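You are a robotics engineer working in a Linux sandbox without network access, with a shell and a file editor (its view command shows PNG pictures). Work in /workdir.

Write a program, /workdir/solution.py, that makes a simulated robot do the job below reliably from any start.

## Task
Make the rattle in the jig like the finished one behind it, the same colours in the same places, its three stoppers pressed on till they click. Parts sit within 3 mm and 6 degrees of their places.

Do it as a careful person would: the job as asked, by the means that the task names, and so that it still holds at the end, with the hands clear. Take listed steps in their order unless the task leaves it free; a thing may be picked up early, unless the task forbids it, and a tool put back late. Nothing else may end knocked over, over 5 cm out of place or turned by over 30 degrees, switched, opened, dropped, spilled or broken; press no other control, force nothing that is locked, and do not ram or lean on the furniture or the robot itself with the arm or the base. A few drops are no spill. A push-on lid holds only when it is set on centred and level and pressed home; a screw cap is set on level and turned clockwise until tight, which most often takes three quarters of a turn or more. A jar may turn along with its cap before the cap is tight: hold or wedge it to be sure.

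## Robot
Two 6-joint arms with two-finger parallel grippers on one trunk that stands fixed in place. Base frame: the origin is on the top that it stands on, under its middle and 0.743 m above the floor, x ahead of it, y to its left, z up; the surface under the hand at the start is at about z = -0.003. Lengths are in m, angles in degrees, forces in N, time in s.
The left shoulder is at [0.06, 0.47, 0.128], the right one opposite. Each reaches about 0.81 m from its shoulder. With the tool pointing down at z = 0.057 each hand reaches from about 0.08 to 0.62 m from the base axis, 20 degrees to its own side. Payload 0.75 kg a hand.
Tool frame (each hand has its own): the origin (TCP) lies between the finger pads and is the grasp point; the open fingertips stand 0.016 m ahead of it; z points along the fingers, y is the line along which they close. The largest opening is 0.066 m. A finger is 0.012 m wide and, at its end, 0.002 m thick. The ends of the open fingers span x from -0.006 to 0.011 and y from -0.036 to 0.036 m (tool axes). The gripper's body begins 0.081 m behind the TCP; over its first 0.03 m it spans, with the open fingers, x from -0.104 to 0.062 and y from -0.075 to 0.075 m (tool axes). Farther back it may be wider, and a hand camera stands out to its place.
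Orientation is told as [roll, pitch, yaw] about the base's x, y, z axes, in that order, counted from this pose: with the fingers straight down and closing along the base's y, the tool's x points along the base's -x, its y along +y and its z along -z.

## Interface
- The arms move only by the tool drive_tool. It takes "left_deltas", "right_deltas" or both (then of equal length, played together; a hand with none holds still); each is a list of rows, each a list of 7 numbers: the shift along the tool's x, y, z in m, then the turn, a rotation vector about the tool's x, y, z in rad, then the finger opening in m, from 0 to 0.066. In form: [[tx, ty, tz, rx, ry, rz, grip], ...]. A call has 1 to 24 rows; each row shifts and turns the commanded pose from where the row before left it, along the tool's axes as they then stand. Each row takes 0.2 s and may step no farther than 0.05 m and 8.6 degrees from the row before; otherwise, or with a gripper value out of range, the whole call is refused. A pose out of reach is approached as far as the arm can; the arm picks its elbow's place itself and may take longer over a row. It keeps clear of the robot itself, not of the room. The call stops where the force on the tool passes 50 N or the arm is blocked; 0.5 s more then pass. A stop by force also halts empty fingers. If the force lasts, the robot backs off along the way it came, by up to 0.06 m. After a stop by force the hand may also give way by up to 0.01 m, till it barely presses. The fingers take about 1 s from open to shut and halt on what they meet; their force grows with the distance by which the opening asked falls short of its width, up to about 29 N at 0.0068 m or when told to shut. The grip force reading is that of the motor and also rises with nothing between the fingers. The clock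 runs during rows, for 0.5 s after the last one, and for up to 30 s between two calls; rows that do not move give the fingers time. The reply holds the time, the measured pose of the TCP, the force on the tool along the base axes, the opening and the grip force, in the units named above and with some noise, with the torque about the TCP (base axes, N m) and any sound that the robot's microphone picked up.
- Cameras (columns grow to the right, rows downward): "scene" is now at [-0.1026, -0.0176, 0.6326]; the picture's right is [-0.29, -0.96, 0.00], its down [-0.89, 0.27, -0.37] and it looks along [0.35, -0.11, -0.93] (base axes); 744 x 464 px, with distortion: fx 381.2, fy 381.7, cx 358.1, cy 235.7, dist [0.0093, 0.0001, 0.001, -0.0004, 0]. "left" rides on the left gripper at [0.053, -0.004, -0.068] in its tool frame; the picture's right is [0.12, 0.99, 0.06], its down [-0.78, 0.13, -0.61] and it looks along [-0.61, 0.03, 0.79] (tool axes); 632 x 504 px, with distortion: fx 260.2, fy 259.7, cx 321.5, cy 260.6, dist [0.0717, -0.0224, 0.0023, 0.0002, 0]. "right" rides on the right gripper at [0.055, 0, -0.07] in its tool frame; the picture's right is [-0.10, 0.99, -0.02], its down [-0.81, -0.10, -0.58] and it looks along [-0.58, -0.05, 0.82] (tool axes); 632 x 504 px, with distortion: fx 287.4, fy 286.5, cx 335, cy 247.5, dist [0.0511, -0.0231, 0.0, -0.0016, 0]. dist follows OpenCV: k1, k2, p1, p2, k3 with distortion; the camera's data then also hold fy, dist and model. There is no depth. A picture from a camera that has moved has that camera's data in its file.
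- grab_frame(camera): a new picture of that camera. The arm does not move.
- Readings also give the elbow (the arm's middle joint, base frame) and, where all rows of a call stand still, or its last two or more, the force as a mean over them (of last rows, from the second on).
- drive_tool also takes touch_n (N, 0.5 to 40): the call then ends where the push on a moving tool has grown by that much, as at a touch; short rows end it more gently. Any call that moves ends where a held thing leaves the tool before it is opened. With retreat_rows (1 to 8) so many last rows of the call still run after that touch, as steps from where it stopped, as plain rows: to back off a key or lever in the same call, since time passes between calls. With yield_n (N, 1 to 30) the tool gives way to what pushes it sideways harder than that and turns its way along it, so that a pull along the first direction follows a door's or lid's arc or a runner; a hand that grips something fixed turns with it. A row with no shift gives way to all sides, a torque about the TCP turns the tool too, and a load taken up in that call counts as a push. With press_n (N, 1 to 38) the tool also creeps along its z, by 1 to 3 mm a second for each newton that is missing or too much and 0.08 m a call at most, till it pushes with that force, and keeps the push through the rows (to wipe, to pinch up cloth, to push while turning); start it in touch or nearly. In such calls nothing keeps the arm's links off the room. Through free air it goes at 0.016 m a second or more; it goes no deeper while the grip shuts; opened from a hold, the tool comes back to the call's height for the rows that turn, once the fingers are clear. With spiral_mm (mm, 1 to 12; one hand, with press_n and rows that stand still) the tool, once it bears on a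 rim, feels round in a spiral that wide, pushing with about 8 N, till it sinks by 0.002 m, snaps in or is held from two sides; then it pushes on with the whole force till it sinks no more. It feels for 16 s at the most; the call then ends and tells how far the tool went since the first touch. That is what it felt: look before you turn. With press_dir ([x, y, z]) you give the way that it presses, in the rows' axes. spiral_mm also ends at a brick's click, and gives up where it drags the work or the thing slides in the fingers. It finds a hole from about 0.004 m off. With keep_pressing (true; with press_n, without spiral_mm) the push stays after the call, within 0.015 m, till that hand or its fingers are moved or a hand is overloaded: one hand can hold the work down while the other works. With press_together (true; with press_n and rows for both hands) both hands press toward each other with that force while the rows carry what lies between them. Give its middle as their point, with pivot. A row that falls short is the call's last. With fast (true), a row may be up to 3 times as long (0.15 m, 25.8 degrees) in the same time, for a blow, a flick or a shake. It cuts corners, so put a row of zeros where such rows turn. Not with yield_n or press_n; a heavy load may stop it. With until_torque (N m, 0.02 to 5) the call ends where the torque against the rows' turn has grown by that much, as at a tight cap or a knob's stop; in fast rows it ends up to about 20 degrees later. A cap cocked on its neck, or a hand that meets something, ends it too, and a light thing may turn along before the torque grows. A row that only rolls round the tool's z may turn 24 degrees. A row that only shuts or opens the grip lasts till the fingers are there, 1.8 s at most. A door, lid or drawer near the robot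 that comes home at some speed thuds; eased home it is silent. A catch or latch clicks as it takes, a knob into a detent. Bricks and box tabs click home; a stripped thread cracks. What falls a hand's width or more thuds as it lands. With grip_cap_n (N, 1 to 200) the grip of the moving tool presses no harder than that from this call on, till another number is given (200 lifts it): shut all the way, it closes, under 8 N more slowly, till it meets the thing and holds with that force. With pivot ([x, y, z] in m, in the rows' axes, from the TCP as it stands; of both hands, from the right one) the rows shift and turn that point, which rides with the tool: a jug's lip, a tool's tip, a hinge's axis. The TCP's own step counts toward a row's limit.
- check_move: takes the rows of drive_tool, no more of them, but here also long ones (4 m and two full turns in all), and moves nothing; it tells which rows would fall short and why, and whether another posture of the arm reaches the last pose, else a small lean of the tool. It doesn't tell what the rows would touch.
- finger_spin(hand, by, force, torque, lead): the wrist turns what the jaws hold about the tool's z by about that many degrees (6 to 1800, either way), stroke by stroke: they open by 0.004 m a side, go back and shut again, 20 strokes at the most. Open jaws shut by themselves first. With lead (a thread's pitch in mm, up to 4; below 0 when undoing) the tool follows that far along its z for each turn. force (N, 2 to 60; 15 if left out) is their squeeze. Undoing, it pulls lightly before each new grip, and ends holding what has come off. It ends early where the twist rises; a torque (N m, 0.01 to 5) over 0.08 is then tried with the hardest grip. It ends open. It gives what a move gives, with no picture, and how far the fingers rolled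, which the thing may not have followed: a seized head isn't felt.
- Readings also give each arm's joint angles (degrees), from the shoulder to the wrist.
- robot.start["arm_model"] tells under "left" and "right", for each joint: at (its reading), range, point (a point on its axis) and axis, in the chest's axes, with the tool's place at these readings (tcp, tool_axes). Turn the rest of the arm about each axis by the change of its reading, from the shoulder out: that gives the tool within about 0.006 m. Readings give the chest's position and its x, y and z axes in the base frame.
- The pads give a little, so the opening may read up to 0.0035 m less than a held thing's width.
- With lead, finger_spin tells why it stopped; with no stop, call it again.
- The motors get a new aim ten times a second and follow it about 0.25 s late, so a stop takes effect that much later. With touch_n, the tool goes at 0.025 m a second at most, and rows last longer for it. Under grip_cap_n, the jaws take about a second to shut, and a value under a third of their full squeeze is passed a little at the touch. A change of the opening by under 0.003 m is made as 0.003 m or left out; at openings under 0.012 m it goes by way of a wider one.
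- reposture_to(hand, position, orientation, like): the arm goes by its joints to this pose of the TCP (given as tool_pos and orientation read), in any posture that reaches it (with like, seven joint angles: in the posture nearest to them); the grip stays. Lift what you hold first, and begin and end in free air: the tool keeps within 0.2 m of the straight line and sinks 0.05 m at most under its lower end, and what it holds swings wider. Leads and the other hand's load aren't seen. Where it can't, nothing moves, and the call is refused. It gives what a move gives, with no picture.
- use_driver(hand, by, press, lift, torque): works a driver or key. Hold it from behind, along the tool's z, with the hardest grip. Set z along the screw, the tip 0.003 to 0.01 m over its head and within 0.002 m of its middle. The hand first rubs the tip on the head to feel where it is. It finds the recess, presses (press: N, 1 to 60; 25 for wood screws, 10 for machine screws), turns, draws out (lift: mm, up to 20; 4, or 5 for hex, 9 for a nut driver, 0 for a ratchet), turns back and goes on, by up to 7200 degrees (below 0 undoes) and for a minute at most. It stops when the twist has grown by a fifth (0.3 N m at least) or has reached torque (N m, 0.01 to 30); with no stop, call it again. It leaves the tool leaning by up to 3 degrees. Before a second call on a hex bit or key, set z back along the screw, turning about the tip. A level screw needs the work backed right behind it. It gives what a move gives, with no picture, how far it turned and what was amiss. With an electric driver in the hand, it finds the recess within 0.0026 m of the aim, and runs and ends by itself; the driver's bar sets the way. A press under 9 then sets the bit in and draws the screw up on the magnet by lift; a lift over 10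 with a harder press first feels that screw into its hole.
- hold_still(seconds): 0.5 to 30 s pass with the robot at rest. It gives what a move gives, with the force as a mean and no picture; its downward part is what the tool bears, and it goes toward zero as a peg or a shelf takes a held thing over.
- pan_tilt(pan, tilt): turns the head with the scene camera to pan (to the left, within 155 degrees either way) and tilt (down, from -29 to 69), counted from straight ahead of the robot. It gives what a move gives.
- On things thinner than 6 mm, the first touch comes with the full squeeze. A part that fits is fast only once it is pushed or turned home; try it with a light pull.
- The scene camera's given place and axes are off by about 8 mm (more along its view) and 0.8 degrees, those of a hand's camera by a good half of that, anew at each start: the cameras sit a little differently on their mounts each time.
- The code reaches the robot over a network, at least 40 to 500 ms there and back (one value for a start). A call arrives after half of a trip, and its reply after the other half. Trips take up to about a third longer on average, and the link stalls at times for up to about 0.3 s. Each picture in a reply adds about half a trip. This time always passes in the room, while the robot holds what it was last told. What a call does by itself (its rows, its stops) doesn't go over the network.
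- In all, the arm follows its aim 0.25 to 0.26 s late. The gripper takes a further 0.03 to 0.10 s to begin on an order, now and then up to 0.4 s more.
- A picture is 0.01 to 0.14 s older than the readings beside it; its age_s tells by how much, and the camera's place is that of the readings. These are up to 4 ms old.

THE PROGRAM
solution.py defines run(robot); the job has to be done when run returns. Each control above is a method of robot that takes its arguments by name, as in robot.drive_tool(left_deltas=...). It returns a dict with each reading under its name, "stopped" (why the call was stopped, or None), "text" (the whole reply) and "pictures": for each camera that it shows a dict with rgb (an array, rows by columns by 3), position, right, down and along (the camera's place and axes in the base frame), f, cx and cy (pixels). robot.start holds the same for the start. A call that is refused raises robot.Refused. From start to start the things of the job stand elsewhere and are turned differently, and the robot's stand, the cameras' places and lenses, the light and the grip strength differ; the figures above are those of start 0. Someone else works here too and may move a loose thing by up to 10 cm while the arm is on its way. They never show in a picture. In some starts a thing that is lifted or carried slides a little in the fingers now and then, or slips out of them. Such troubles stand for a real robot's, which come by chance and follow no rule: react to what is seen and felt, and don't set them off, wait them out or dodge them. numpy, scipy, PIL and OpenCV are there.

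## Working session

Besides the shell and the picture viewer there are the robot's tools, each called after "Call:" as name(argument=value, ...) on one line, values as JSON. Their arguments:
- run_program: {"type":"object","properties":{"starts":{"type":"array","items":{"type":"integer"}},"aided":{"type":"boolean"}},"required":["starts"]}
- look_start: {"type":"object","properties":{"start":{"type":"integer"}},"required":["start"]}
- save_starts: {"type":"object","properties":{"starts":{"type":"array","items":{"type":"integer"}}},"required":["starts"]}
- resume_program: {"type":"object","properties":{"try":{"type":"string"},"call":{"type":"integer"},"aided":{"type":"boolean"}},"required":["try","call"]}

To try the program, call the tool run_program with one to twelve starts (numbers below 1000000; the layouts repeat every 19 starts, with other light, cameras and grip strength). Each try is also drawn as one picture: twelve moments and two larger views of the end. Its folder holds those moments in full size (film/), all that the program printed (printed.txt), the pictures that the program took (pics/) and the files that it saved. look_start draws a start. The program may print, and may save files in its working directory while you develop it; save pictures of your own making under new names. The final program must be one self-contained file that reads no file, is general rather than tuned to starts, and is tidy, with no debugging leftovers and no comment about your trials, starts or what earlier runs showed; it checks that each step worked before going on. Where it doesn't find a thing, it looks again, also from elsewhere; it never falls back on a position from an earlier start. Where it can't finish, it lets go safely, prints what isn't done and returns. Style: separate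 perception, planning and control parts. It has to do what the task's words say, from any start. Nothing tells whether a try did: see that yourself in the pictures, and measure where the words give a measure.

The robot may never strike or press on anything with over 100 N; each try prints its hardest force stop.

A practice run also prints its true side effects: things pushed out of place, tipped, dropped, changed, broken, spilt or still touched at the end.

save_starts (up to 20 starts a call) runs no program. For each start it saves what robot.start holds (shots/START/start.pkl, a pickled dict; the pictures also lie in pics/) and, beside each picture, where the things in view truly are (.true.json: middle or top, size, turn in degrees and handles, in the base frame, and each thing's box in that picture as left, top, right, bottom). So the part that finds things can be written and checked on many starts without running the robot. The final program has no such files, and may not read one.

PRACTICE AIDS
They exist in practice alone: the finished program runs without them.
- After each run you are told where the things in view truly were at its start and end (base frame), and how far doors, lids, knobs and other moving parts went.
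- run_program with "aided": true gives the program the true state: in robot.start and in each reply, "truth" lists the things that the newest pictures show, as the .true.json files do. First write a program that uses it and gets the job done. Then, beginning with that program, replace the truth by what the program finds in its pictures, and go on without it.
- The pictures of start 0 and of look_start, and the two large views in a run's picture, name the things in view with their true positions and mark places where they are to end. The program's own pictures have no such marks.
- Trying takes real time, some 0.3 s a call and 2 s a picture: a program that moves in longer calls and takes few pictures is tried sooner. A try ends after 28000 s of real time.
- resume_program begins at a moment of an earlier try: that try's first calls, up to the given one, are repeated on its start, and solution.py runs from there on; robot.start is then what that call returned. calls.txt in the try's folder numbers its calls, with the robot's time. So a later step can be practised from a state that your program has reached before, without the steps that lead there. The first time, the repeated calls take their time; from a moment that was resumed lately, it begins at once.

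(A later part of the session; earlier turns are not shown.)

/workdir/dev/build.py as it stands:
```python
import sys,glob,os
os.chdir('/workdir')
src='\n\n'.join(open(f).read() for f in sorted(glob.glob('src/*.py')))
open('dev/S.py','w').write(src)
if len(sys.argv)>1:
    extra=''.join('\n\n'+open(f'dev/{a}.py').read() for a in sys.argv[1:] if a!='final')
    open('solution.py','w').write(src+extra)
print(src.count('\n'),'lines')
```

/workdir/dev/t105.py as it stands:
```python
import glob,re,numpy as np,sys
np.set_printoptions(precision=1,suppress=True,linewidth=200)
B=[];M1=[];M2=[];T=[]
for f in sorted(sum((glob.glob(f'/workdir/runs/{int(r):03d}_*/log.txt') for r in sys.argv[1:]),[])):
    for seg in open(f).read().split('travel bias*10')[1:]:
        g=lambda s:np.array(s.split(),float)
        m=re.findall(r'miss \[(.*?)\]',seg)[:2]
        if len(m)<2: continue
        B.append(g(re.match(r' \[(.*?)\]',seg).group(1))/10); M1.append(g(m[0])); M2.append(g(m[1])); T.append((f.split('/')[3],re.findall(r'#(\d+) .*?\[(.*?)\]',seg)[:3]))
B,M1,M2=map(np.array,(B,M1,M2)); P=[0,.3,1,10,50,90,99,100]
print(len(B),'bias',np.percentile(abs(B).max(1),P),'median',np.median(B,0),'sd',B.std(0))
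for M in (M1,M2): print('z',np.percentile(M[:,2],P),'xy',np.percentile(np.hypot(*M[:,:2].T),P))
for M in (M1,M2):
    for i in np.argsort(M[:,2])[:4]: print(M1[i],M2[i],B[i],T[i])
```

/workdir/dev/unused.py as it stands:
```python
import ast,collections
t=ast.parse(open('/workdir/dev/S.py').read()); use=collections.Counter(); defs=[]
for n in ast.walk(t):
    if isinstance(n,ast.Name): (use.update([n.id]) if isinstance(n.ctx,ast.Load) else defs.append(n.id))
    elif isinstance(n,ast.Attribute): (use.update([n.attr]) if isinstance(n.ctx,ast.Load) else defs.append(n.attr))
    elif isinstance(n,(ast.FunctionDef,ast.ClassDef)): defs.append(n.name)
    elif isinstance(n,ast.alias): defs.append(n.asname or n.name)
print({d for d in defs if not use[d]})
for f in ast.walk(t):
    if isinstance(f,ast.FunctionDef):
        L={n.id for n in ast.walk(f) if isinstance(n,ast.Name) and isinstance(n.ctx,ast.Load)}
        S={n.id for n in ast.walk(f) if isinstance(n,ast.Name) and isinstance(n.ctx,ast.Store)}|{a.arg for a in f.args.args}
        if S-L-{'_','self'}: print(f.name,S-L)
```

Call:
run_program(starts=[150,151,154,155,157,158,160,162])

```text
start 150: the program ran to its end; ended at 1076 s after 634 calls; force stops 0; side effects: none; picture: runs/053_start150/film.png
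truly, at the start (base frame, m): red bottle top middle [0.279, 0.281, 0.021], turned 133.0 degrees; white bead middle [0.47, -0.37, 0.016], turned 32.0 degrees; yellow bottle top middle [0.309, 0.224, 0.021], turned 111.0 degrees; green bottle top middle [0.244, 0.191, 0.021], turned -50.0 degrees; black bead middle [0.206, -0.144, 0.003], turned -58.0 degrees; red bottle top middle [0.34, 0.162, 0.021], turned 101.0 degrees; yellow bottle top middle [0.216, 0.252, 0.021], turned -94.0 degrees; blue bead middle [0.327, -0.26, 0.014], turned 80.0 degrees; green bottle top middle [0.276, 0.132, 0.021], turned -65.0 degrees; stopper middle [0.441, -0.321, 0.016], turned 161.0 degrees; stopper middle [0.403, -0.444, 0.016], turned -118.0 degrees; stopper middle [0.502, -0.432, 0.016], turned -55.0 degrees; rattle stick middle [0.29, -0.092, 0.034], turned -85.0 degrees; bottle top board middle [0.277, 0.207, 0.008], turned -64.0 degrees; finished rattle middle [0.519, -0.072, 0.103], turned -85.0 degrees; bead board middle [0.423, -0.385, 0.004], turned -66.0 degrees
truly, at the end (base frame, m): red bottle top middle [0.29, -0.07, 0.022], turned 4.0 degrees; yellow bottle top middle [0.301, -0.21, 0.022], turned -32.0 degrees; green bottle top middle [0.295, -0.141, 0.022], turned -175.0 degrees; red bottle top middle [0.295, -0.14, 0.041], turned -13.0 degrees; yellow bottle top middle [0.289, -0.071, 0.041], turned 148.0 degrees; blue bead middle [0.3, -0.209, 0.034], turned -34.0 degrees; green bottle top middle [0.3, -0.21, 0.041], turned 112.0 degrees; stopper middle [0.294, -0.14, 0.062], turned -179.0 degrees; stopper middle [0.3, -0.21, 0.062], turned -106.0 degrees; stopper middle [0.288, -0.071, 0.062], turned -55.0 degrees; bead board middle [0.423, -0.385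, 0.004], turned -66.0 degrees; bottle top board middle [0.278, 0.21, 0.008], turned -63.0 degrees; rattle stick middle [0.29, -0.092, 0.034], turned -85.0 degrees
calls 634 cpu 64 filled [4, 4, 4] 459close_on

start 151: the program ran to its end; ended at 2171 s after 1266 calls; force stops 0; side effects: none; picture: runs/053_start151/film.png
truly, at the start (base frame, m): red bottle top middle [0.344, 0.164, 0.022], turned 65.0 degrees; white bead middle [0.285, -0.215, 0.006], turned -172.0 degrees; yellow bottle top middle [0.394, 0.27, 0.022], turned -124.0 degrees; green bottle top middle [0.401, 0.137, 0.022], turned 67.0 degrees; black bead middle [0.329, -0.342, 0.006], turned -165.0 degrees; red bottle top middle [0.367, 0.216, 0.022], turned 57.0 degrees; yellow bottle top middle [0.426, 0.191, 0.022], turned -115.0 degrees; blue bead middle [0.323, -0.141, 0.006], turned 85.0 degrees; green bottle top middle [0.45, 0.245, 0.022], turned 64.0 degrees; stopper middle [0.178, -0.214, 0.017], turned -54.0 degrees; stopper middle [0.213, -0.285, 0.017], turned 136.0 degrees; stopper middle [0.219, -0.35, 0.017], turned -8.0 degrees; finished rattle middle [0.485, -0.07, 0.107], turned -95.0 degrees; bottle top board middle [0.397, 0.203, 0.011], turned -114.0 degrees; rattle stick middle [0.255, -0.051, 0.033], turned -95.0 degrees; bead board middle [0.197, -0.299, 0.007], turned -93.0 degrees
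truly, at the end (base frame, m): red bottle top middle [0.256, -0.032, 0.022], turned -78.0 degrees; yellow bottle top middle [0.246, -0.154, 0.022], turned 31.0 degrees; green bottle top middle [0.251, -0.092, 0.022], turned -6.0 degrees; red bottle top middle [0.252, -0.093, 0.039], turned -77.0 degrees; yellow bottle top middle [0.256, -0.033, 0.039], turned 66.0 degrees; green bottle top middle [0.247, -0.154, 0.039], turned -102.0 degrees; stopper middle [0.257, -0.032, 0.058], turned -123.0 degrees; stopper middle [0.252, -0.093, 0.058], turned 45.0 degrees; stopper middle [0.246, -0.155, 0.058], turned -116.0 degrees; bead board middle [0.197, -0.299, 0.007], turned -93.0 degrees; bottle top board middle [0.395, 0.207, 0.011], turned -114.0 degrees
calls 1266 cpu 163 filled [4, 4, 4] 191close_on 231go 277pick 306pick 335pick 363pick 554pick 585pick 614pick 642pick 678pick 719pick

start 154: the program ran to its end; ended at 1243 s after 813 calls; force stops 0; side effects: none; picture: runs/053_start154/film.png
truly, at the start (base frame, m): red bottle top middle [0.362, 0.239, 0.021], turned -72.0 degrees; white bead middle [0.187, -0.338, 0.017], turned 72.0 degrees; yellow bottle top middle [0.302, 0.231, 0.021], turned -74.0 degrees; green bottle top middle [0.368, 0.178, 0.021], turned 108.0 degrees; black bead middle [0.304, -0.263, 0.005], turned -81.0 degrees; red bottle top middle [0.306, 0.173, 0.021], turned 109.0 degrees; yellow bottle top middle [0.373, 0.119, 0.021], turned -72.0 degrees; blue bead middle [0.435, -0.51, 0.005], turned -96.0 degrees; green bottle top middle [0.314, 0.113, 0.021], turned -90.0 degrees; stopper middle [0.243, -0.368, 0.017], turned -177.0 degrees; stopper middle [0.252, -0.429, 0.017], turned -34.0 degrees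; stopper middle [0.261, -0.463, 0.017], turned -52.0 degrees; rattle stick middle [0.325, -0.102, 0.033], turned -93.0 degrees; bottle top board middle [0.337, 0.175, 0.01], turned -84.0 degrees; finished rattle middle [0.555, -0.113, 0.106], turned -93.0 degrees; bead board middle [0.243, -0.413, 0.006], turned -88.0 degrees
truly, at the end (base frame, m): red bottle top middle [0.324, -0.145, 0.039], turned 140.0 degrees; yellow bottle top middle [0.328, -0.082, 0.039], turned 177.0 degrees; green bottle top middle [0.325, -0.144, 0.022], turned -40.0 degrees; black bead middle [0.324, -0.145, 0.033], turned 1.0 degrees; red bottle top middle [0.327, -0.083, 0.022], turned -29.0 degrees; yellow bottle top middle [0.322, -0.206, 0.022], turned 151.0 degrees; blue bead middle [0.321, -0.207, 0.033], turned -94.0 degrees; green bottle top middle [0.322, -0.206, 0.039], turned 155.0 degrees; stopper middle [0.321, -0.207, 0.058], turned 153.0 degrees; stopper middle [0.324, -0.145, 0.058], turned -49.0 degrees; stopper middle [0.327, -0.082, 0.058], turned -28.0 degrees; bead board middle [0.243, -0.413, 0.006], turned -88.0 degrees; bottle top board middle [0.337, 0.176, 0.01], turned -84.0 degrees; rattle stick middle [0.326, -0.102, 0.033], turned -93.0 degrees
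calls 813 cpu 71 filled [4, 4, 4] 421thread

start 155: the program ran to its end; ended at 845 s after 614 calls; force stops 0; side effects: none; picture: runs/053_start155/film.png
truly, at the start (base frame, m): red bottle top middle [0.245, 0.157, 0.022], turned 65.0 degrees; white bead middle [0.251, -0.415, 0.005], turned -178.0 degrees; yellow bottle top middle [0.305, 0.221, 0.022], turned -107.0 degrees; green bottle top middle [0.243, 0.218, 0.022], turned 91.0 degrees; black bead middle [0.402, -0.295, 0.005], turned 116.0 degrees; red bottle top middle [0.242, 0.277, 0.022], turned 84.0 degrees; yellow bottle top middle [0.302, 0.282, 0.022], turned 117.0 degrees; blue bead middle [0.413, -0.473, 0.005], turned -2.0 degrees; green bottle top middle [0.309, 0.162, 0.022], turned -88.0 degrees; stopper middle [0.334, -0.244, 0.005], turned 46.0 degrees; stopper middle [0.345, -0.358, 0.017], turned -154.0 degrees; stopper middle [0.364, -0.455, 0.017], turned -165.0 degrees; finished rattle middle [0.503, -0.055, 0.106], turned -84.0 degrees; rattle stick middle [0.273, -0.077, 0.033], turned -84.0 degrees; bottle top board middle [0.275, 0.219, 0.01], turned -87.0 degrees; bead board middle [0.322, -0.376, 0.006], turned -83.0 degrees
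truly, at the end (base frame, m): red bottle top middle [0.279, -0.121, 0.04], turned -107.0 degrees; yellow bottle top middle [0.272, -0.056, 0.04], turned 123.0 degrees; green bottle top middle [0.277, -0.12, 0.022], turned -28.0 degrees; black bead middle [0.278, -0.12, 0.033], turned 93.0 degrees; red bottle top middle [0.271, -0.057, 0.022], turned -31.0 degrees; yellow bottle top middle [0.283, -0.184, 0.022], turned -25.0 degrees; blue bead middle [0.284, -0.183, 0.033], turned 4.0 degrees; green bottle top middle [0.284, -0.184, 0.04], turned 149.0 degrees; stopper middle [0.278, -0.12, 0.059], turned -45.0 degrees; stopper middle [0.272, -0.057, 0.059], turned 130.0 degrees; stopper middle [0.284, -0.183, 0.059], turned -159.0 degrees; bead board middle [0.322, -0.376, 0.006], turned -83.0 degrees; bottle top board middle [0.27, 0.222, 0.01], turned -87.0 degrees; rattle stick middle [0.274, -0.077, 0.033], turned -85.0 degrees
calls 614 cpu 61 filled [4, 4, 4] 392close_on

start 157: the program ran to its end; ended at 908 s after 685 calls; force stops 0; side effects: none; picture: runs/053_start157/film.png
truly, at the start (base frame, m): red bottle top middle [0.372, 0.191, 0.021], turned 20.0 degrees; white bead middle [0.429, -0.54, 0.004], turned 91.0 degrees; yellow bottle top middle [0.277, 0.112, 0.021], turned -131.0 degrees; green bottle top middle [0.332, 0.241, 0.021], turned -141.0 degrees; black bead middle [0.524, -0.484, 0.004], turned 80.0 degrees; red bottle top middle [0.326, 0.152, 0.021], turned 40.0 degrees; yellow bottle top middle [0.284, 0.203, 0.021], turned 17.0 degrees; blue bead middle [0.329, -0.333, 0.004], turned -32.0 degrees; green bottle top middle [0.237, 0.162, 0.021], turned 38.0 degrees; stopper middle [0.262, -0.347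, 0.016], turned -148.0 degrees; stopper middle [0.293, -0.378, 0.016], turned -180.0 degrees; stopper middle [0.356, -0.462, 0.016], turned 121.0 degrees; rattle stick middle [0.388, -0.109, 0.033], turned -89.0 degrees; bottle top board middle [0.306, 0.177, 0.009], turned -141.0 degrees; finished rattle middle [0.619, -0.106, 0.105], turned -89.0 degrees; bead board middle [0.282, -0.403, 0.005], turned -61.0 degrees
truly, at the end (base frame, m): red bottle top middle [0.388, -0.153, 0.039], turned -170.0 degrees; white bead middle [0.388, -0.089, 0.032], turned 30.0 degrees; yellow bottle top middle [0.388, -0.09, 0.039], turned 109.0 degrees; green bottle top middle [0.389, -0.153, 0.021], turned 85.0 degrees; black bead middle [0.389, -0.154, 0.032], turned 83.0 degrees; red bottle top middle [0.389, -0.089, 0.021], turned -86.0 degrees; yellow bottle top middle [0.391, -0.218, 0.021], turned -106.0 degrees; blue bead middle [0.391, -0.218, 0.032], turned -29.0 degrees; green bottle top middle [0.389, -0.218, 0.039], turned -81.0 degrees; stopper middle [0.391, -0.218, 0.059], turned -174.0 degrees; stopper middle [0.388, -0.089, 0.059], turned -180.0 degrees; stopper middle [0.389, -0.154, 0.059], turned 123.0 degrees; bead board middle [0.282, -0.403, 0.005], turned -61.0 degrees; bottle top board middle [0.304, 0.176, 0.009], turned -141.0 degrees; rattle stick middle [0.388, -0.109, 0.033], turned -89.0 degrees
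calls 685 cpu 64 filled [4, 4, 4] 435close_on

start 158: the program ran to its end; ended at 1291 s after 755 calls; force stops 0; side effects: none; picture: runs/053_start158/film.png
truly, at the start (base frame, m): red bottle top middle [0.372, 0.114, 0.022], turned -145.0 degrees; white bead middle [0.131, -0.196, 0.006], turned 153.0 degrees; yellow bottle top middle [0.423, 0.076, 0.022], turned 45.0 degrees; green bottle top middle [0.499, 0.172, 0.022], turned -141.0 degrees; black bead middle [-0.061, -0.111, 0.006], turned 134.0 degrees; red bottle top middle [0.448, 0.21, 0.022], turned 68.0 degrees; yellow bottle top middle [0.463, 0.124, 0.022], turned -115.0 degrees; blue bead middle [0.16, -0.115, 0.006], turned -174.0 degrees; green bottle top middle [0.411, 0.163, 0.022], turned 49.0 degrees; stopper middle [0.028, -0.206, 0.017], turned 61.0 degrees; stopper middle [-0.004, -0.25, 0.017], turned -67.0 degrees; stopper middle [-0.043, -0.315, 0.017], turned -123.0 degrees; finished rattle middle [0.354, -0.146, 0.106], turned -131.0 degrees; rattle stick middle [0.18, 0.005, 0.034], turned -131.0 degrees; bottle top board middle [0.437, 0.143, 0.011], turned -128.0 degrees; bead board middle [-0.018, -0.264, 0.007], turned -109.0 degrees
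truly, at the end (base frame, m): red bottle top middle [0.192, 0.021, 0.023], turned 67.0 degrees; white bead middle [0.193, 0.021, 0.034], turned 127.0 degrees; yellow bottle top middle [0.109, -0.075, 0.023], turned 71.0 degrees; green bottle top middle [0.109, -0.075, 0.04], turned 32.0 degrees; black bead middle [0.15, -0.027, 0.034], turned -173.0 degrees; red bottle top middle [0.151, -0.027, 0.04], turned -114.0 degrees; yellow bottle top middle [0.193, 0.022, 0.04], turned 49.0 degrees; blue bead middle [0.109, -0.075, 0.034], turned 7.0 degrees; green bottle top middle [0.15, -0.027, 0.023], turned -117.0 degrees; stopper middle [0.151, -0.027, 0.06], turned -89.0 degrees; stopper middle [0.193, 0.021, 0.06], turned 149.0 degrees; stopper middle [0.109, -0.076, 0.06], turned 62.0 degrees; finished rattle middle [0.354, -0.146, 0.106], turned -131.0 degrees; bead board middle [-0.018, -0.264, 0.007], turned -109.0 degrees; rattle stick middle [0.18, 0.006, 0.034], turned -131.0 degrees; bottle top board middle [0.435, 0.147, 0.011], turned -128.0 degrees
calls 755 cpu 72 filled [4, 4, 4] 207close_on 225close_on 246close_on 305go 305go 305go 305go

start 160: the program ran to its end; ended at 877 s after 726 calls; force stops 0; side effects: none; picture: runs/053_start160/film.png
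truly, at the start (base frame, m): red bottle top middle [0.445, 0.307, 0.019], turned -128.0 degrees; white bead middle [0.249, -0.122, 0.003], turned 40.0 degrees; yellow bottle top middle [0.505, 0.281, 0.019], turned 86.0 degrees; green bottle top middle [0.479, 0.225, 0.019], turned 46.0 degrees; black bead middle [0.464, -0.118, 0.003], turned -49.0 degrees; red bottle top middle [0.452, 0.171, 0.019], turned -110.0 degrees; yellow bottle top middle [0.395, 0.199, 0.019], turned -118.0 degrees; blue bead middle [0.441, -0.459, 0.003], turned 73.0 degrees; green bottle top middle [0.42, 0.252, 0.019], turned -105.0 degrees; stopper middle [0.4, -0.233, 0.003], turned 48.0 degrees; stopper middle [0.265, -0.283, 0.014], turned -153.0 degrees; stopper middle [0.278, -0.399, 0.014], turned -145.0 degrees; rattle stick middle [0.336, -0.09, 0.031], turned -90.0 degrees; bottle top board middle [0.45, 0.24, 0.007], turned -115.0 degrees; finished rattle middle [0.567, -0.083, 0.104], turned -90.0 degrees; bead board middle [0.256, -0.361, 0.004], turned -77.0 degrees
truly, at the end (base frame, m): red bottle top middle [0.338, -0.133, 0.037], turned 71.0 degrees; yellow bottle top middle [0.336, -0.197, 0.019], turned -72.0 degrees; green bottle top middle [0.337, -0.134, 0.019], turned -91.0 degrees; black bead middle [0.337, -0.134, 0.03], turned -134.0 degrees; red bottle top middle [0.336, -0.071, 0.019], turned 105.0 degrees; yellow bottle top middle [0.338, -0.071, 0.037], turned 99.0 degrees; blue bead middle [0.337, -0.196, 0.03], turned 110.0 degrees; green bottle top middle [0.337, -0.196, 0.037], turned 98.0 degrees; stopper middle [0.337, -0.133, 0.056], turned 42.0 degrees; stopper middle [0.337, -0.07, 0.056], turned 128.0 degrees; stopper middle [0.336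, -0.196, 0.056], turned 109.0 degrees; bead board middle [0.256, -0.361, 0.004], turned -77.0 degrees; bottle top board middle [0.449, 0.24, 0.007], turned -115.0 degrees; rattle stick middle [0.337, -0.09, 0.031], turned -90.0 degrees
calls 726 cpu 63 filled [4, 4, 4]

start 162: the program ran to its end; ended at 1268 s after 851 calls; force stops 0; side effects: none; picture: runs/053_start162/film.png
truly, at the start (base frame, m): red bottle top middle [0.212, -0.282, 0.023], turned 112.0 degrees; white bead middle [0.318, 0.336, 0.018], turned -141.0 degrees; yellow bottle top middle [0.187, -0.227, 0.023], turned -75.0 degrees; green bottle top middle [0.292, -0.311, 0.023], turned -52.0 degrees; black bead middle [0.241, 0.243, 0.007], turned -146.0 degrees; red bottle top middle [0.269, -0.256, 0.023], turned 108.0 degrees; yellow bottle top middle [0.246, -0.201, 0.023], turned 122.0 degrees; blue bead middle [0.285, 0.159, 0.007], turned -105.0 degrees; green bottle top middle [0.235, -0.336, 0.023], turned 104.0 degrees; stopper middle [0.315, 0.298, 0.018], turned -57.0 degrees; stopper middle [0.345, 0.316, 0.018], turned 77.0 degrees; stopper middle [0.359, 0.449, 0.007], turned -51.0 degrees; rattle stick middle [0.342, 0.027, 0.034], turned 91.0 degrees; finished rattle middle [0.112, 0.024, 0.108], turned 91.0 degrees; bottle top board middle [0.241, -0.269, 0.011], turned 114.0 degrees; bead board middle [0.366, 0.345, 0.008], turned 82.0 degrees
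truly, at the end (base frame, m): red bottle top middle [0.342, 0.009, 0.023], turned -118.0 degrees; white bead middle [0.342, 0.009, 0.034], turned 45.0 degrees; yellow bottle top middle [0.342, 0.008, 0.04], turned 30.0 degrees; green bottle top middle [0.341, 0.071, 0.023], turned 91.0 degrees; red bottle top middle [0.341, 0.071, 0.04], turned -114.0 degrees; yellow bottle top middle [0.34, 0.133, 0.023], turned -7.0 degrees; green bottle top middle [0.339, 0.133, 0.04], turned 74.0 degrees; stopper middle [0.341, 0.071, 0.059], turned 151.0 degrees; stopper middle [0.343, 0.009, 0.059], turned -75.0 degrees; stopper middle [0.34, 0.133, 0.059], turned 44.0 degrees; bead board middle [0.366, 0.345, 0.008], turned 82.0 degrees; bottle top board middle [0.241, -0.27, 0.011], turned 115.0 degrees
calls 851 cpu 103 filled [4, 4, 4] 240go 291go 615close_on 673lay
```

```bash
cd /workdir/dev && cp -r ../src /tmp/src_053; python3 t105.py 53; grep -c ANCHOR ../runs/053_*/log.txt | cut -d/ -f3,4; grep -h ANCHOR ../runs/053_*/log.txt | cut -c1-100 | head -12; grep -h '^!!' -B3 ../runs/053_start151/log.txt | cut -c1-260 | head -24
```

```text
907 bias [0.1 0.1 0.1 0.2 0.4 0.9 1.4 2.1] median [-0.  0.  0.  0.  0.  0.] sd [0.3 0.4 0.4 0.2 0.3 0.3]
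z [-9.1 -6.9 -5.2 -2.4  0.2  3.   4.8  6.8] xy [0.  0.1 0.1 0.6 1.5 3.1 5.4 8.1]
z [-9.5 -3.9 -3.1 -0.9  0.5  2.6  4.2  6. ] xy [0.  0.  0.1 0.4 0.9 1.7 2.9 4.1]
[-3.6  0.6 -9.1] [0.5 0.1 2.5] [ 0.1  0.7 -0.1  0.   0.1  0. ] ('053_start160', [('545', '336.7 -23.8  73.8'), ('546', '340.6 -24.4  51.5'), ('548', '341.4 -22.7  40.9')])
[ 3.7  1.6 -8.2] [-2.  -2.3 -2.4] [-0.   0.8 -0.1 -0.1 -0.2  0.2] ('053_start160', [('222', '343.  -22.5  74.8'), ('223', '337.2 -26.6  46.7'), ('225', '337.7 -21.8  43.6')])
[-0.8  0.8 -7.4] [ 0.7 -0.5 -0.7] [ 0.1  0.5 -0.2 -0.1 -0.1  0.2] ('053_start151', [('1016', '407.9 236.2  72.6'), ('1017', '409.4 234.9  79.2')])
[-1.6 -0.5 -6.7] [-0.5  0.8  2.3] [ 0.3  0.4  0.2 -0.1 -0.3  0.1] ('053_start151', [('220', '258.   13.8  80.8'), ('221', '259.1  15.   55.3'), ('223', '258.9  14.8  44.2')])
[ 0.3 -0.1  3.7] [-1.3  2.2 -9.5] [-0.2 -0.4  0.2 -0.1 -0.  -0. ] ('053_start157', [('138', '384.9 -48.7  76.9'), ('139', '383.4 -46.3  42.3'), ('140', '384.3 -48.8  43.7')])
[ 1.9  1.1 -1. ] [-2.  -1.  -4.2] [-0.1  0.3 -0.2  0.2 -0.1  0.1] ('053_start154', [('442', '350.6 -48.2  71.6'), ('443', '346.7 -50.3  66.1')])
[ 1.2 -2.7 -0.9] [-0.6  1.  -4.2] [ 0.1  0.3 -0.  -0.2 -0.1  0.2] ('053_start157', [('27', '369.5   2.  179.8'), ('28', '367.7   5.7 176.5')])
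[-0.8 -2.6  2.2] [-0.9  1.3 -3.8] [ 0.  -0.2  0.1 -0.1 -0.1  0.2] ('053_start157', [('383', '383.9 -48.3  60.3'), ('384', '383.7 -44.4  51.1'), ('385', '384.8 -44.5  43. ')])
053_start150/log.txt:2
053_start151/log.txt:7
053_start154/log.txt:5
053_start155/log.txt:2
053_start157/log.txt:4
053_start158/log.txt:4
053_start160/log.txt:3
053_start162/log.txt:5
      ANCHOR left  [339.5 245.2 261.7] moved [0.3 0.4 0. ] 0.9 0.066 None
      ANCHOR right  [279.  -79.  261.5] moved [-0.3 -0.5  0. ] 4.4 0.066 None
      ANCHOR left  [368.5 197.7 218.2] moved [-0.4  0.3  0. ] 0.9 0.066 None
      ANCHOR right  [347.1 -69.6 216.4] moved [-0.1  0.2 -0.1] 4.3 0.066 None
      ANCHOR right  [ 262.3 -471.1  239.6] moved [-0.1  0.2  1. ] 62.89999999999998 0.0408 None
      ANCHOR left  [263.2 470.6 239.3] moved [-0.3 -0.1 -0.4] 51.09999999999991 0.066 None
      ANCHOR right  [ 262.7 -469.   239.1] moved [0.3 0.4 0.4] 19.5 0.0402 None
      ANCHOR right  [ 324.  -142.3   82.1] moved [ 0.2 -0.  -0.3] 4.399999999999864 0.0657 None
      ANCHOR left  [483.8 224.7  80.1] moved [-0.2  0.3 -0.4] 1.599999999999909 0.066 None
      ANCHOR left  [321.9 149.  248.1] moved [-0.5  0.8  0. ] 0.9 0.066 None
      ANCHOR right  [ 336.5 -110.9  217.6] moved [ 0.3 -0.1 -0.1] 4.5 0.066 None
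      ANCHOR left  [332.3 -42.8  52.9] moved [ 0.6 -0.6  2.2] 1.0 0.0416 None
  >close_on  <yellow [427.6 189.1  21.8] ax[ 1.   0.3 57.3] q4.00> [6 12] 0.0027
    #190 t334 l n3 [428.7 197.1  31.1] [0.9, 1.9, -6.1] F [12.8, -10.2, 0.1] w22.2>26.4/4.0 {'grip_cap_n': 6}  
    #191 t336 l n3 [428.7 197.1  31.1] [0.9, 1.9, -6.1] F [13.7, -9.5, -0.2] w22.2>26.4/4.0 {'grip_cap_n': 6}  
!! close_on Mishap('the fingers have not closed squarely on the part')
--
  >go  
      travel bias*10 [ 0.2  0.9 -6.5  1.8  3.  -1.6]
    #231 t413 r n16 [ 254.3 -151.2  106.7] [0.4, -0.4, -5.9] F [0.4, 0.5, 1.2] w22.2>22.5/0.1  stopped in row 16 (right hand): the held thing left the tool; the commanded pose is now the measured one 
!! go Mishap('stopped in row 16 (right hand): the held thing left the tool; the commanded pose is now the measured one')
--
    #275 t500 r n3 [ 315.6 -166.    14. ] [0.0, -0.7, 31.7] F [0.7, -1.7, 20.2] w22.2>29.4/3.3 {'grip_cap_n': 1}  
    #276 t502 r n4 [ 315.6 -166.    14.1] [0.2, -0.6, 31.8] F [0.7, 0.7, 13.9] w22.2>29.4/3.2   
    #277 t505 r n4 [ 314.5 -167.2   36.4] [-0.1, 0.0, 31.8] F [-1.1, -1.2, -0.9] w22.2>22.5/0.1  stopped in row 4 (right hand): the held thing left the tool; the commanded pose is now the measured one 
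!! pick Mishap('stopped in row 4 (right hand): the held thing left the tool; the commanded pose is now the measured one')
--
    #304 t553 r n3 [ 308.6 -170.9   14.1] [-0.1, 0.9, -155.8] F [-3.2, -3.9, 18.4] w22.2>29.4/3.4 {'grip_cap_n': 1}  
    #305 t556 r n4 [ 308.7 -170.8   14.2] [-0.3, 0.8, -156.0] F [-6.3, -6.8, 11.6] w22.2>29.4/3.6   
    #306 t558 r n4 [ 307.  -172.2   34.3] [0.0, 0.1, -155.7] F [-2.1, -1.2, -1.8] w22.2>22.8/0.1  stopped in row 4 (right hand): the held thing left the tool; the commanded pose is now the measured one 
!! pick Mishap('stopped in row 4 (right hand): the held thing left the tool; the commanded pose is now the measured one')
--
    #333 t606 r n3 [ 317.3 -167.9   15.9] [1.4, -9.3, 9.2] F [-3.8, -2.0, 12.1] w22.2>27.6/3.6 {'grip_cap_n': 1}  
    #334 t608 r n4 [ 317.3 -167.9   15.9] [1.4, -9.3, 9.2] F [-4.3, -2.9, 12.9] w22.2>27.6/3.5   
    #335 t610 r n4 [ 315.6 -169.6   35.7] [0.7, -8.2, 9.1] F [-1.3, -0.8, -1.1] w22.2>21.0/0.1  stopped in row 4 (right hand): the held thing left the tool; the commanded pose is now the measured one 
!! pick Mishap('stopped in row 4 (right hand): the held thing left the tool; the commanded pose is now the measured one')
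```

```bash
cd /workdir && python3 dev/build.py final && (cd dev && python3 unused.py); awk 'length>120{print FILENAME": "FNR}' solution.py; sed -n 1,34p solution.py; echo ...; grep -n "print(\|open(\|pickle\|truth\|import " solution.py; grep -n "#\|\"\"\"" solution.py | grep -iE "\b(run|runs|trial|trials|tried|try|tries|start [0-9]|layout|debug|temp|todo|earlier|showed)\b"; python3 -c "import solution"; grep -h '^!!' -B2 runs/053_start1{54,62}/log.txt | cut -c1-200
```

```text
1945 lines
{'run', '_', '__init__'}
"""Assemble the rattle in the jig like the finished one behind it.

The head camera finds the jig and the loose parts. Each hand camera is calibrated against its
own fingers and against the jig, and reads the colours off the finished rattle. The parts are
then threaded layer by layer under the hand camera, and the stoppers are pressed till they click.
A bottle top that one arm cannot both fetch and thread changes hands on the rattle's handle.

Lengths are in metres and angles in radians. Poses are 4 x 4 matrices.
"""
import contextlib
import functools
import itertools
from dataclasses import dataclass, field, replace

import cv2
import numpy as np
from scipy.linalg import block_diag
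from scipy.ndimage import shift as shift_image, uniform_filter1d
from scipy.spatial.transform import Rotation

# ======================================================================================
# Geometry
# ======================================================================================

MM = 1e-3
DEG = np.pi / 180
UP = np.array([0.0, 0.0, 1.0])
SIDES = ("left", "right")
FINGERS_DOWN = np.diag([-1.0, 1.0, -1.0])
invert = np.linalg.inv


def length(vectors):
    return np.linalg.norm(vectors, axis=-1)
...
10:import contextlib
11:import functools
12:import itertools
13:from dataclasses import dataclass, field, replace
15:import cv2
16:import numpy as np
17:from scipy.linalg import block_diag
18:from scipy.ndimage import shift as shift_image, uniform_filter1d
19:from scipy.spatial.transform import Rotation
1247:        if rough:  # what seems to overlap the part must in truth be a little farther off
1945:            print(f"Not done: {failure}. The three pins hold {job.calibration.filled} of their 4 parts each.")
99:    """Points of a level grid around the origin: x runs along the columns, y along the rows."""
205:    """A part or a board. Its pose holds the scale, and its z runs from foot to top."""
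890:    """The part that stands or lies near a point, or None. Only one that may have fallen is tried upside down."""
1325:    """A step did not work out; it may be tried again."""
1530:        self.tried = []  # the places at which the hands have reached for the present part
1535:        """An angle that changes with each setback, so that a step is not tried the same way again."""
      miss [ 0.  -0.4 -0.1] dq*10 [-1.1  1.1 -1.7  2.1  3.  -0.8] lag [ 1.   1.8 -1.  -1.   1.   1. ]
    #421 t656 r n7 [331.5 -85.7  56.3] [-0.1, -0.3, -1.4] F [-4.7, -3.9, -2.4] w22.6>21.6/0.1  stopped in row 7 (right hand): the held thing left the tool; the commanded pose is now the measured one 
!! thread Mishap('stopped in row 7 (right hand): the held thing left the tool; the commanded pose is now the measured one')
--
      travel bias*10 [ 0.9 -0.7 -3.6  2.   2.7 -0.1]
    #240 t360 r n10 [ 288.7 -124.1   62.9] [-0.4, -1.6, 68.8] F [-0.5, -0.6, 0.5] w22.4>22.6/0.0  stopped in row 5 (right hand): the held thing left the tool; the commanded pose is now the measured on
!! go Mishap('stopped in row 5 (right hand): the held thing left the tool; the commanded pose is now the measured one')
--
      travel bias*10 [-0.5 -5.9  0.3 -1.4  0.1 -3. ]
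    #291 t445 r n17 [258.4  -5.8  66.1] [1.7, 24.8, -43.7] F [2.2, 2.8, 0.3] w22.4>22.3/0.1  stopped in row 17 (right hand): the held thing left the tool; the commanded pose is now the measured one 
!! go Mishap('stopped in row 17 (right hand): the held thing left the tool; the commanded pose is now the measured one')
--
  >close_on  <green [ 231.8 -337.    22. ] ax[ 0.1  0.8 57.3] q4.00> [6 12] 0.0027
    #615 t930 r n3 [ 237.5 -334.5   30.6] [-0.4, -1.0, 37.5] F [0.3, 0.0, -1.5] w22.5>22.9/0.1 {'grip_cap_n': 6} stopped in row 3 (right hand): the held thing left the tool; the commanded pose is now 
!! close_on Mishap('stopped in row 3 (right hand): the held thing left the tool; the commanded pose is now the measured one')
--
    #672 t1015 r n3 [237.8  10.8  30.8] [1.1, 22.7, -29.5] F [3.9, 3.5, 5.4] w22.5>29.9/3.8 {'grip_cap_n': 3}  
    #673 t1019 r n14 [278.9 -14.6  15.5] [0.3, 22.6, -29.5] F [-9.5, -12.8, -2.1] w22.5>21.5/0.0  stopped in row 14 (right hand): the held thing left the tool; the commanded pose is now the measured o
!! lay Mishap('stopped in row 14 (right hand): the held thing left the tool; the commanded pose is now the measured one')
```

```bash
cd /workdir; md5sum solution.py; rm -rf __pycache__
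```

```text
004cbbae4bb6016a821e7e4382ca2757  solution.py
```

Call:
run_program(starts=[161,163,164,159,156,168,177,181])

```text
start 161: the program ran to its end; ended at 1086 s after 697 calls; force stops 0; side effects: none; picture: runs/054_start161/film.png
truly, at the start (base frame, m): red bottle top middle [0.234, 0.16, 0.02], turned -141.0 degrees; white bead middle [0.372, -0.332, 0.016], turned -170.0 degrees; yellow bottle top middle [0.337, 0.241, 0.02], turned -129.0 degrees; green bottle top middle [0.282, 0.266, 0.02], turned 59.0 degrees; black bead middle [0.425, -0.199, 0.005], turned -72.0 degrees; red bottle top middle [0.259, 0.212, 0.02], turned 51.0 degrees; yellow bottle top middle [0.314, 0.19, 0.02], turned 58.0 degrees; blue bead middle [0.279, -0.452, 0.005], turned -174.0 degrees; green bottle top middle [0.289, 0.137, 0.02], turned 78.0 degrees; stopper middle [0.347, -0.284, 0.016], turned -82.0 degrees; stopper middle [0.348, -0.326, 0.016], turned -59.0 degrees; stopper middle [0.373, -0.486, 0.005], turned -6.0 degrees; rattle stick middle [0.309, -0.059, 0.031], turned -89.0 degrees; finished rattle middle [0.538, -0.043, 0.106], turned -89.0 degrees; bottle top board middle [0.286, 0.201, 0.009], turned -113.0 degrees; bead board middle [0.328, -0.348, 0.005], turned -87.0 degrees
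truly, at the end (base frame, m): red bottle top middle [0.309, -0.041, 0.021], turned 104.0 degrees; yellow bottle top middle [0.31, -0.041, 0.037], turned 88.0 degrees; green bottle top middle [0.312, -0.16, 0.037], turned -73.0 degrees; red bottle top middle [0.311, -0.1, 0.037], turned -71.0 degrees; yellow bottle top middle [0.312, -0.162, 0.021], turned -146.0 degrees; blue bead middle [0.312, -0.161, 0.031], turned 179.0 degrees; green bottle top middle [0.31, -0.101, 0.021], turned -36.0 degrees; stopper middle [0.311, -0.161, 0.056], turned -38.0 degrees; stopper middle [0.31, -0.101, 0.056], turned -126.0 degrees; stopper middle [0.309, -0.041, 0.056], turned 1.0 degrees; bead board middle [0.328, -0.348, 0.005], turned -87.0 degrees; bottle top board middle [0.287, 0.202, 0.009], turned -113.0 degrees

start 163: the program ran to its end; ended at 846 s after 665 calls; force stops 0; side effects: none; picture: runs/054_start163/film.png
truly, at the start (base frame, m): red bottle top middle [0.295, 0.179, 0.024], turned 97.0 degrees; white bead middle [0.298, -0.288, 0.02], turned 87.0 degrees; yellow bottle top middle [0.287, 0.304, 0.024], turned 110.0 degrees; green bottle top middle [0.352, 0.31, 0.024], turned -84.0 degrees; black bead middle [0.365, -0.046, 0.007], turned 116.0 degrees; red bottle top middle [0.364, 0.185, 0.024], turned -77.0 degrees; yellow bottle top middle [0.29, 0.241, 0.024], turned -79.0 degrees; blue bead middle [0.332, -0.064, 0.007], turned -40.0 degrees; green bottle top middle [0.356, 0.248, 0.024], turned -108.0 degrees; stopper middle [0.33, -0.307, 0.02], turned 40.0 degrees; stopper middle [0.38, -0.305, 0.02], turned -153.0 degrees; stopper middle [0.315, -0.487, 0.007], turned 109.0 degrees; finished rattle middle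 [0.479, -0.053, 0.108], turned -85.0 degrees; rattle stick middle [0.249, -0.072, 0.037], turned -85.0 degrees; bottle top board middle [0.324, 0.244, 0.012], turned -85.0 degrees; bead board middle [0.346, -0.346, 0.008], turned -46.0 degrees
truly, at the end (base frame, m): red bottle top middle [0.249, -0.051, 0.025], turned -32.0 degrees; yellow bottle top middle [0.26, -0.183, 0.025], turned -29.0 degrees; green bottle top middle [0.26, -0.183, 0.043], turned 124.0 degrees; red bottle top middle [0.254, -0.116, 0.043], turned 98.0 degrees; yellow bottle top middle [0.249, -0.051, 0.043], turned 148.0 degrees; green bottle top middle [0.254, -0.117, 0.025], turned 110.0 degrees; stopper middle [0.254, -0.117, 0.063], turned 34.0 degrees; stopper middle [0.248, -0.052, 0.063], turned 172.0 degrees; stopper middle [0.259, -0.183, 0.063], turned 51.0 degrees; bead board middle [0.346, -0.346, 0.008], turned -46.0 degrees; bottle top board middle [0.323, 0.246, 0.012], turned -85.0 degrees; rattle stick middle [0.25, -0.072, 0.037], turned -85.0 degrees

start 164: the program ran to its end; ended at 931 s after 633 calls; force stops 0; side effects: none; picture: runs/054_start164/film.png
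truly, at the start (base frame, m): red bottle top middle [0.198, 0.201, 0.015], turned -104.0 degrees; white bead middle [0.454, -0.242, -0.001], turned -123.0 degrees; yellow bottle top middle [0.203, 0.146, 0.015], turned -81.0 degrees; green bottle top middle [0.131, 0.254, 0.015], turned -74.0 degrees; black bead middle [0.437, -0.367, -0.001], turned -168.0 degrees; red bottle top middle [0.137, 0.197, 0.015], turned -88.0 degrees; yellow bottle top middle [0.143, 0.14, 0.015], turned -92.0 degrees; blue bead middle [0.29, -0.275, -0.001], turned 142.0 degrees; green bottle top middle [0.192, 0.261, 0.015], turned -61.0 degrees; stopper middle [0.368, -0.261, -0.001], turned 153.0 degrees; stopper middle [0.336, -0.346, 0.01], turned 116.0 degrees; stopper middle [0.345, -0.425, 0.01], turned 131.0 degrees; rattle stick middle [0.301, -0.081, 0.026], turned -83.0 degrees; finished rattle middle [0.53, -0.054, 0.1], turned -83.0 degrees; bottle top board middle [0.168, 0.2, 0.004], turned -85.0 degrees; bead board middle [0.311, -0.386, 0.0], turned -66.0 degrees
truly, at the end (base frame, m): red bottle top middle [0.307, -0.122, 0.032], turned 148.0 degrees; white bead middle [0.3, -0.063, 0.026], turned -45.0 degrees; yellow bottle top middle [0.3, -0.062, 0.032], turned 175.0 degrees; green bottle top middle [0.314, -0.182, 0.032], turned -176.0 degrees; black bead middle [0.307, -0.123, 0.026], turned -167.0 degrees; red bottle top middle [0.301, -0.062, 0.015], turned 177.0 degrees; yellow bottle top middle [0.315, -0.182, 0.015], turned 172.0 degrees; blue bead middle [0.314, -0.182, 0.026], turned 73.0 degrees; green bottle top middle [0.308, -0.123, 0.015], turned -174.0 degrees; stopper middle [0.313, -0.182, 0.05], turned 130.0 degrees; stopper middle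 [0.299, -0.063, 0.05], turned 103.0 degrees; stopper middle [0.306, -0.123, 0.05], turned 132.0 degrees; bead board middle [0.311, -0.386, 0.0], turned -66.0 degrees; bottle top board middle [0.167, 0.201, 0.004], turned -85.0 degrees; rattle stick middle [0.302, -0.081, 0.026], turned -83.0 degrees

start 159: the program ran to its end; ended at 870 s after 678 calls; force stops 0; side effects: none; picture: runs/054_start159/film.png
truly, at the start (base frame, m): red bottle top middle [0.112, 0.239, 0.024], turned -113.0 degrees; white bead middle [0.35, -0.125, 0.006], turned -59.0 degrees; yellow bottle top middle [0.156, 0.364, 0.024], turned -113.0 degrees; green bottle top middle [0.135, 0.301, 0.024], turned 58.0 degrees; black bead middle [0.217, -0.254, 0.006], turned 167.0 degrees; red bottle top middle [0.221, 0.341, 0.024], turned 66.0 degrees; yellow bottle top middle [0.199, 0.276, 0.024], turned 85.0 degrees; blue bead middle [0.393, -0.095, 0.006], turned -44.0 degrees; green bottle top middle [0.178, 0.215, 0.024], turned 71.0 degrees; stopper middle [0.384, -0.193, 0.019], turned -33.0 degrees; stopper middle [0.446, -0.312, 0.019], turned 91.0 degrees; stopper middle [0.363, -0.436, 0.006], turned 112.0 degrees; bead board middle [0.385, -0.287, 0.007], turned -63.0 degrees; bottle top board middle [0.167, 0.289, 0.011], turned -109.0 degrees
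truly, at the end (base frame, m): red bottle top middle [0.281, -0.06, 0.044], turned 149.0 degrees; white bead middle [0.275, 0.009, 0.036], turned -57.0 degrees; yellow bottle top middle [0.276, 0.009, 0.044], turned 113.0 degrees; green bottle top middle [0.288, -0.129, 0.044], turned -40.0 degrees; black bead middle [0.281, -0.061, 0.036], turned 114.0 degrees; red bottle top middle [0.276, 0.009, 0.024], turned -67.0 degrees; yellow bottle top middle [0.288, -0.131, 0.024], turned -31.0 degrees; blue bead middle [0.288, -0.129, 0.036], turned -79.0 degrees; green bottle top middle [0.282, -0.06, 0.024], turned -38.0 degrees; stopper middle [0.274, 0.009, 0.065], turned -109.0 degrees; stopper middle [0.281, -0.06, 0.065], turned 48.0 degrees; stopper middle [0.287, -0.13, 0.065], turned 45.0 degrees; bottle top board middle [0.166, 0.291, 0.011], turned -110.0 degrees; bead board middle [0.383, -0.287, 0.007], turned -62.0 degrees

start 156: the program ran to its end; ended at 1385 s after 809 calls; force stops 0; side effects: none; picture: runs/054_start156/film.png
truly, at the start (base frame, m): red bottle top middle [0.357, 0.355, 0.014], turned 73.0 degrees; white bead middle [0.187, -0.366, -0.002], turned 88.0 degrees; yellow bottle top middle [0.419, 0.297, 0.014], turned 93.0 degrees; green bottle top middle [0.359, 0.296, 0.014], turned -81.0 degrees; black bead middle [0.165, -0.209, -0.002], turned 60.0 degrees; red bottle top middle [0.419, 0.358, 0.014], turned 87.0 degrees; yellow bottle top middle [0.36, 0.237, 0.014], turned 88.0 degrees; blue bead middle [0.37, -0.265, -0.002], turned -117.0 degrees; green bottle top middle [0.421, 0.239, 0.014], turned -87.0 degrees; stopper middle [0.303, -0.202, 0.009], turned 116.0 degrees; stopper middle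 [0.304, -0.306, 0.009], turned -29.0 degrees; stopper middle [0.302, -0.425, -0.002], turned 3.0 degrees; rattle stick middle [0.253, -0.004, 0.025], turned -89.0 degrees; finished rattle middle [0.483, -0.001, 0.099], turned -89.0 degrees; bottle top board middle [0.389, 0.297, 0.003], turned -89.0 degrees; bead board middle [0.278, -0.284, -0.001], turned -87.0 degrees
truly, at the end (base frame, m): red bottle top middle [0.356, 0.356, 0.014], turned 73.0 degrees; white bead middle [0.253, 0.015, 0.025], turned 44.0 degrees; yellow bottle top middle [0.418, 0.299, 0.014], turned 93.0 degrees; green bottle top middle [0.358, 0.297, 0.014], turned -81.0 degrees; black bead middle [0.254, -0.046, 0.025], turned 6.0 degrees; red bottle top middle [0.254, 0.016, 0.014], turned -68.0 degrees; yellow bottle top middle [0.256, -0.108, 0.014], turned -120.0 degrees; blue bead middle [0.256, -0.108, 0.025], turned -106.0 degrees; green bottle top middle [0.255, -0.046, 0.014], turned 82.0 degrees; stopper middle [0.303, -0.202, 0.009], turned 116.0 degrees; stopper middle [0.304, -0.306, 0.009], turned -29.0 degrees; stopper middle [0.302, -0.425, -0.002], turned 3.0 degrees; bead board middle [0.278, -0.284, -0.001], turned -87.0 degrees; bottle top board middle [0.388, 0.299, 0.003], turned -89.0 degrees
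Not done: no yellow bottle top was found. The three pins hold [2, 2, 2] of their 4 parts each.

start 168: the program ran to its end; ended at 984 s after 694 calls; force stops 0; side effects: none; picture: runs/054_start168/film.png
truly, at the start (base frame, m): red bottle top middle [0.431, 0.155, 0.019], turned 79.0 degrees; white bead middle [0.408, -0.072, 0.001], turned 84.0 degrees; yellow bottle top middle [0.353, 0.282, 0.019], turned -89.0 degrees; green bottle top middle [0.36, 0.214, 0.019], turned 78.0 degrees; black bead middle [0.224, -0.152, 0.002], turned -164.0 degrees; red bottle top middle [0.424, 0.285, 0.019], turned 75.0 degrees; yellow bottle top middle [0.364, 0.149, 0.019], turned -75.0 degrees; blue bead middle [0.197, -0.427, 0.014], turned -151.0 degrees; green bottle top middle [0.429, 0.221, 0.019], turned -90.0 degrees; stopper middle [0.239, -0.242, 0.014], turned -70.0 degrees; stopper middle [0.246, -0.279, 0.014], turned -138.0 degrees; stopper middle [0.274, -0.356, 0.014], turned 99.0 degrees; finished rattle middle [0.515, -0.014, 0.102], turned -88.0 degrees; rattle stick middle [0.285, -0.022, 0.032], turned -88.0 degrees; bottle top board middle [0.393, 0.218, 0.007], turned -86.0 degrees; bead board middle [0.226, -0.325, 0.003], turned -79.0 degrees
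truly, at the end (base frame, m): red bottle top middle [0.286, -0.07, 0.039], turned 101.0 degrees; yellow bottle top middle [0.283, -0.002, 0.039], turned 139.0 degrees; green bottle top middle [0.288, -0.139, 0.039], turned -70.0 degrees; red bottle top middle [0.283, -0.002, 0.02], turned -73.0 degrees; yellow bottle top middle [0.288, -0.138, 0.02], turned 177.0 degrees; blue bead middle [0.288, -0.138, 0.032], turned -168.0 degrees; green bottle top middle [0.286, -0.069, 0.02], turned 74.0 degrees; stopper middle [0.286, -0.07, 0.06], turned -152.0 degrees; stopper middle [0.288, -0.139, 0.06], turned 173.0 degrees; stopper middle [0.284, -0.001, 0.06], turned 70.0 degrees; bead board middle [0.226, -0.325, 0.003], turned -79.0 degrees; bottle top board middle [0.393, 0.218, 0.007], turned -86.0 degrees

start 177: the program ran to its end; ended at 1333 s after 874 calls; force stops 0; side effects: none; picture: runs/054_start177/film.png
truly, at the start (base frame, m): red bottle top middle [0.372, 0.114, 0.022], turned -145.0 degrees; white bead middle [0.131, -0.196, 0.006], turned 153.0 degrees; yellow bottle top middle [0.423, 0.076, 0.022], turned 45.0 degrees; green bottle top middle [0.498, 0.172, 0.022], turned -141.0 degrees; black bead middle [-0.061, -0.111, 0.006], turned 134.0 degrees; red bottle top middle [0.448, 0.209, 0.022], turned 68.0 degrees; yellow bottle top middle [0.463, 0.124, 0.022], turned -115.0 degrees; blue bead middle [0.16, -0.115, 0.006], turned -174.0 degrees; green bottle top middle [0.411, 0.164, 0.022], turned 49.0 degrees; stopper middle [0.028, -0.206, 0.017], turned 61.0 degrees; stopper middle [-0.004, -0.25, 0.017], turned -67.0 degrees; stopper middle [-0.043, -0.315, 0.017], turned -123.0 degrees; finished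 rattle middle [0.354, -0.146, 0.106], turned -131.0 degrees; rattle stick middle [0.18, 0.005, 0.034], turned -131.0 degrees; bottle top board middle [0.437, 0.143, 0.011], turned -128.0 degrees
truly, at the end (base frame, m): red bottle top middle [0.372, 0.115, 0.022], turned -145.0 degrees; white bead middle [0.193, 0.02, 0.034], turned 179.0 degrees; yellow bottle top middle [0.109, -0.075, 0.023], turned 175.0 degrees; green bottle top middle [0.497, 0.175, 0.022], turned -140.0 degrees; black bead middle [0.151, -0.028, 0.034], turned -172.0 degrees; red bottle top middle [0.194, 0.021, 0.023], turned -114.0 degrees; yellow bottle top middle [0.195, 0.026, 0.05], turned 12.0 degrees; blue bead middle [0.111, -0.076, 0.034], turned -4.0 degrees; green bottle top middle [0.152, -0.027, 0.023], turned -111.0 degrees; stopper middle [0.028, -0.206, 0.017], turned 61.0 degrees; stopper middle [-0.004, -0.25, 0.017], turned -67.0 degrees; finished rattle middle [0.354, -0.146, 0.106], turned -131.0 degrees; bead board middle [-0.018, -0.264, 0.007], turned -109.0 degrees; rattle stick middle [0.18, 0.006, 0.034], turned -130.0 degrees; bottle top board middle [0.436, 0.145, 0.011], turned -127.0 degrees
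Not done: no yellow bottle top was found. The three pins hold [2, 2, 2] of their 4 parts each.

start 181: the program ran to its end; ended at 863 s after 633 calls; force stops 0; side effects: none; picture: runs/054_start181/film.png
truly, at the start (base frame, m): red bottle top middle [0.212, -0.282, 0.023], turned 112.0 degrees; white bead middle [0.318, 0.336, 0.018], turned -141.0 degrees; yellow bottle top middle [0.187, -0.227, 0.023], turned -75.0 degrees; green bottle top middle [0.292, -0.311, 0.023], turned -52.0 degrees; black bead middle [0.241, 0.243, 0.007], turned -146.0 degrees; red bottle top middle [0.269, -0.256, 0.023], turned 108.0 degrees; yellow bottle top middle [0.246, -0.201, 0.023], turned 122.0 degrees; blue bead middle [0.285, 0.159, 0.007], turned -105.0 degrees; green bottle top middle [0.235, -0.336, 0.023], turned 104.0 degrees; stopper middle [0.315, 0.298, 0.018], turned -57.0 degrees; stopper middle [0.345, 0.316, 0.018], turned 77.0 degrees; stopper middle [0.359, 0.449, 0.007], turned -51.0 degrees; rattle stick middle [0.342, 0.027, 0.034], turned 91.0 degrees; finished rattle middle [0.112, 0.024, 0.108], turned 91.0 degrees; bottle top board middle [0.241, -0.269, 0.011], turned 114.0 degrees; bead board middle [0.366, 0.345, 0.008], turned 82.0 degrees
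truly, at the end (base frame, m): red bottle top middle [0.341, 0.07, 0.04], turned -117.0 degrees; white bead middle [0.343, 0.008, 0.034], turned 44.0 degrees; yellow bottle top middle [0.341, 0.132, 0.023], turned 62.0 degrees; green bottle top middle [0.341, 0.071, 0.023], turned 104.0 degrees; red bottle top middle [0.343, 0.008, 0.023], turned -114.0 degrees; yellow bottle top middle [0.344, 0.008, 0.04], turned -107.0 degrees; green bottle top middle [0.34, 0.133, 0.04], turned 73.0 degrees; stopper middle [0.342, 0.07, 0.059], turned 153.0 degrees; stopper middle [0.343, 0.008, 0.059], turned -81.0 degrees; stopper middle [0.341, 0.132, 0.059], turned 46.0 degrees; bead board middle [0.366, 0.345, 0.008], turned 82.0 degrees; bottle top board middle [0.239, -0.27, 0.011], turned 114.0 degrees
```

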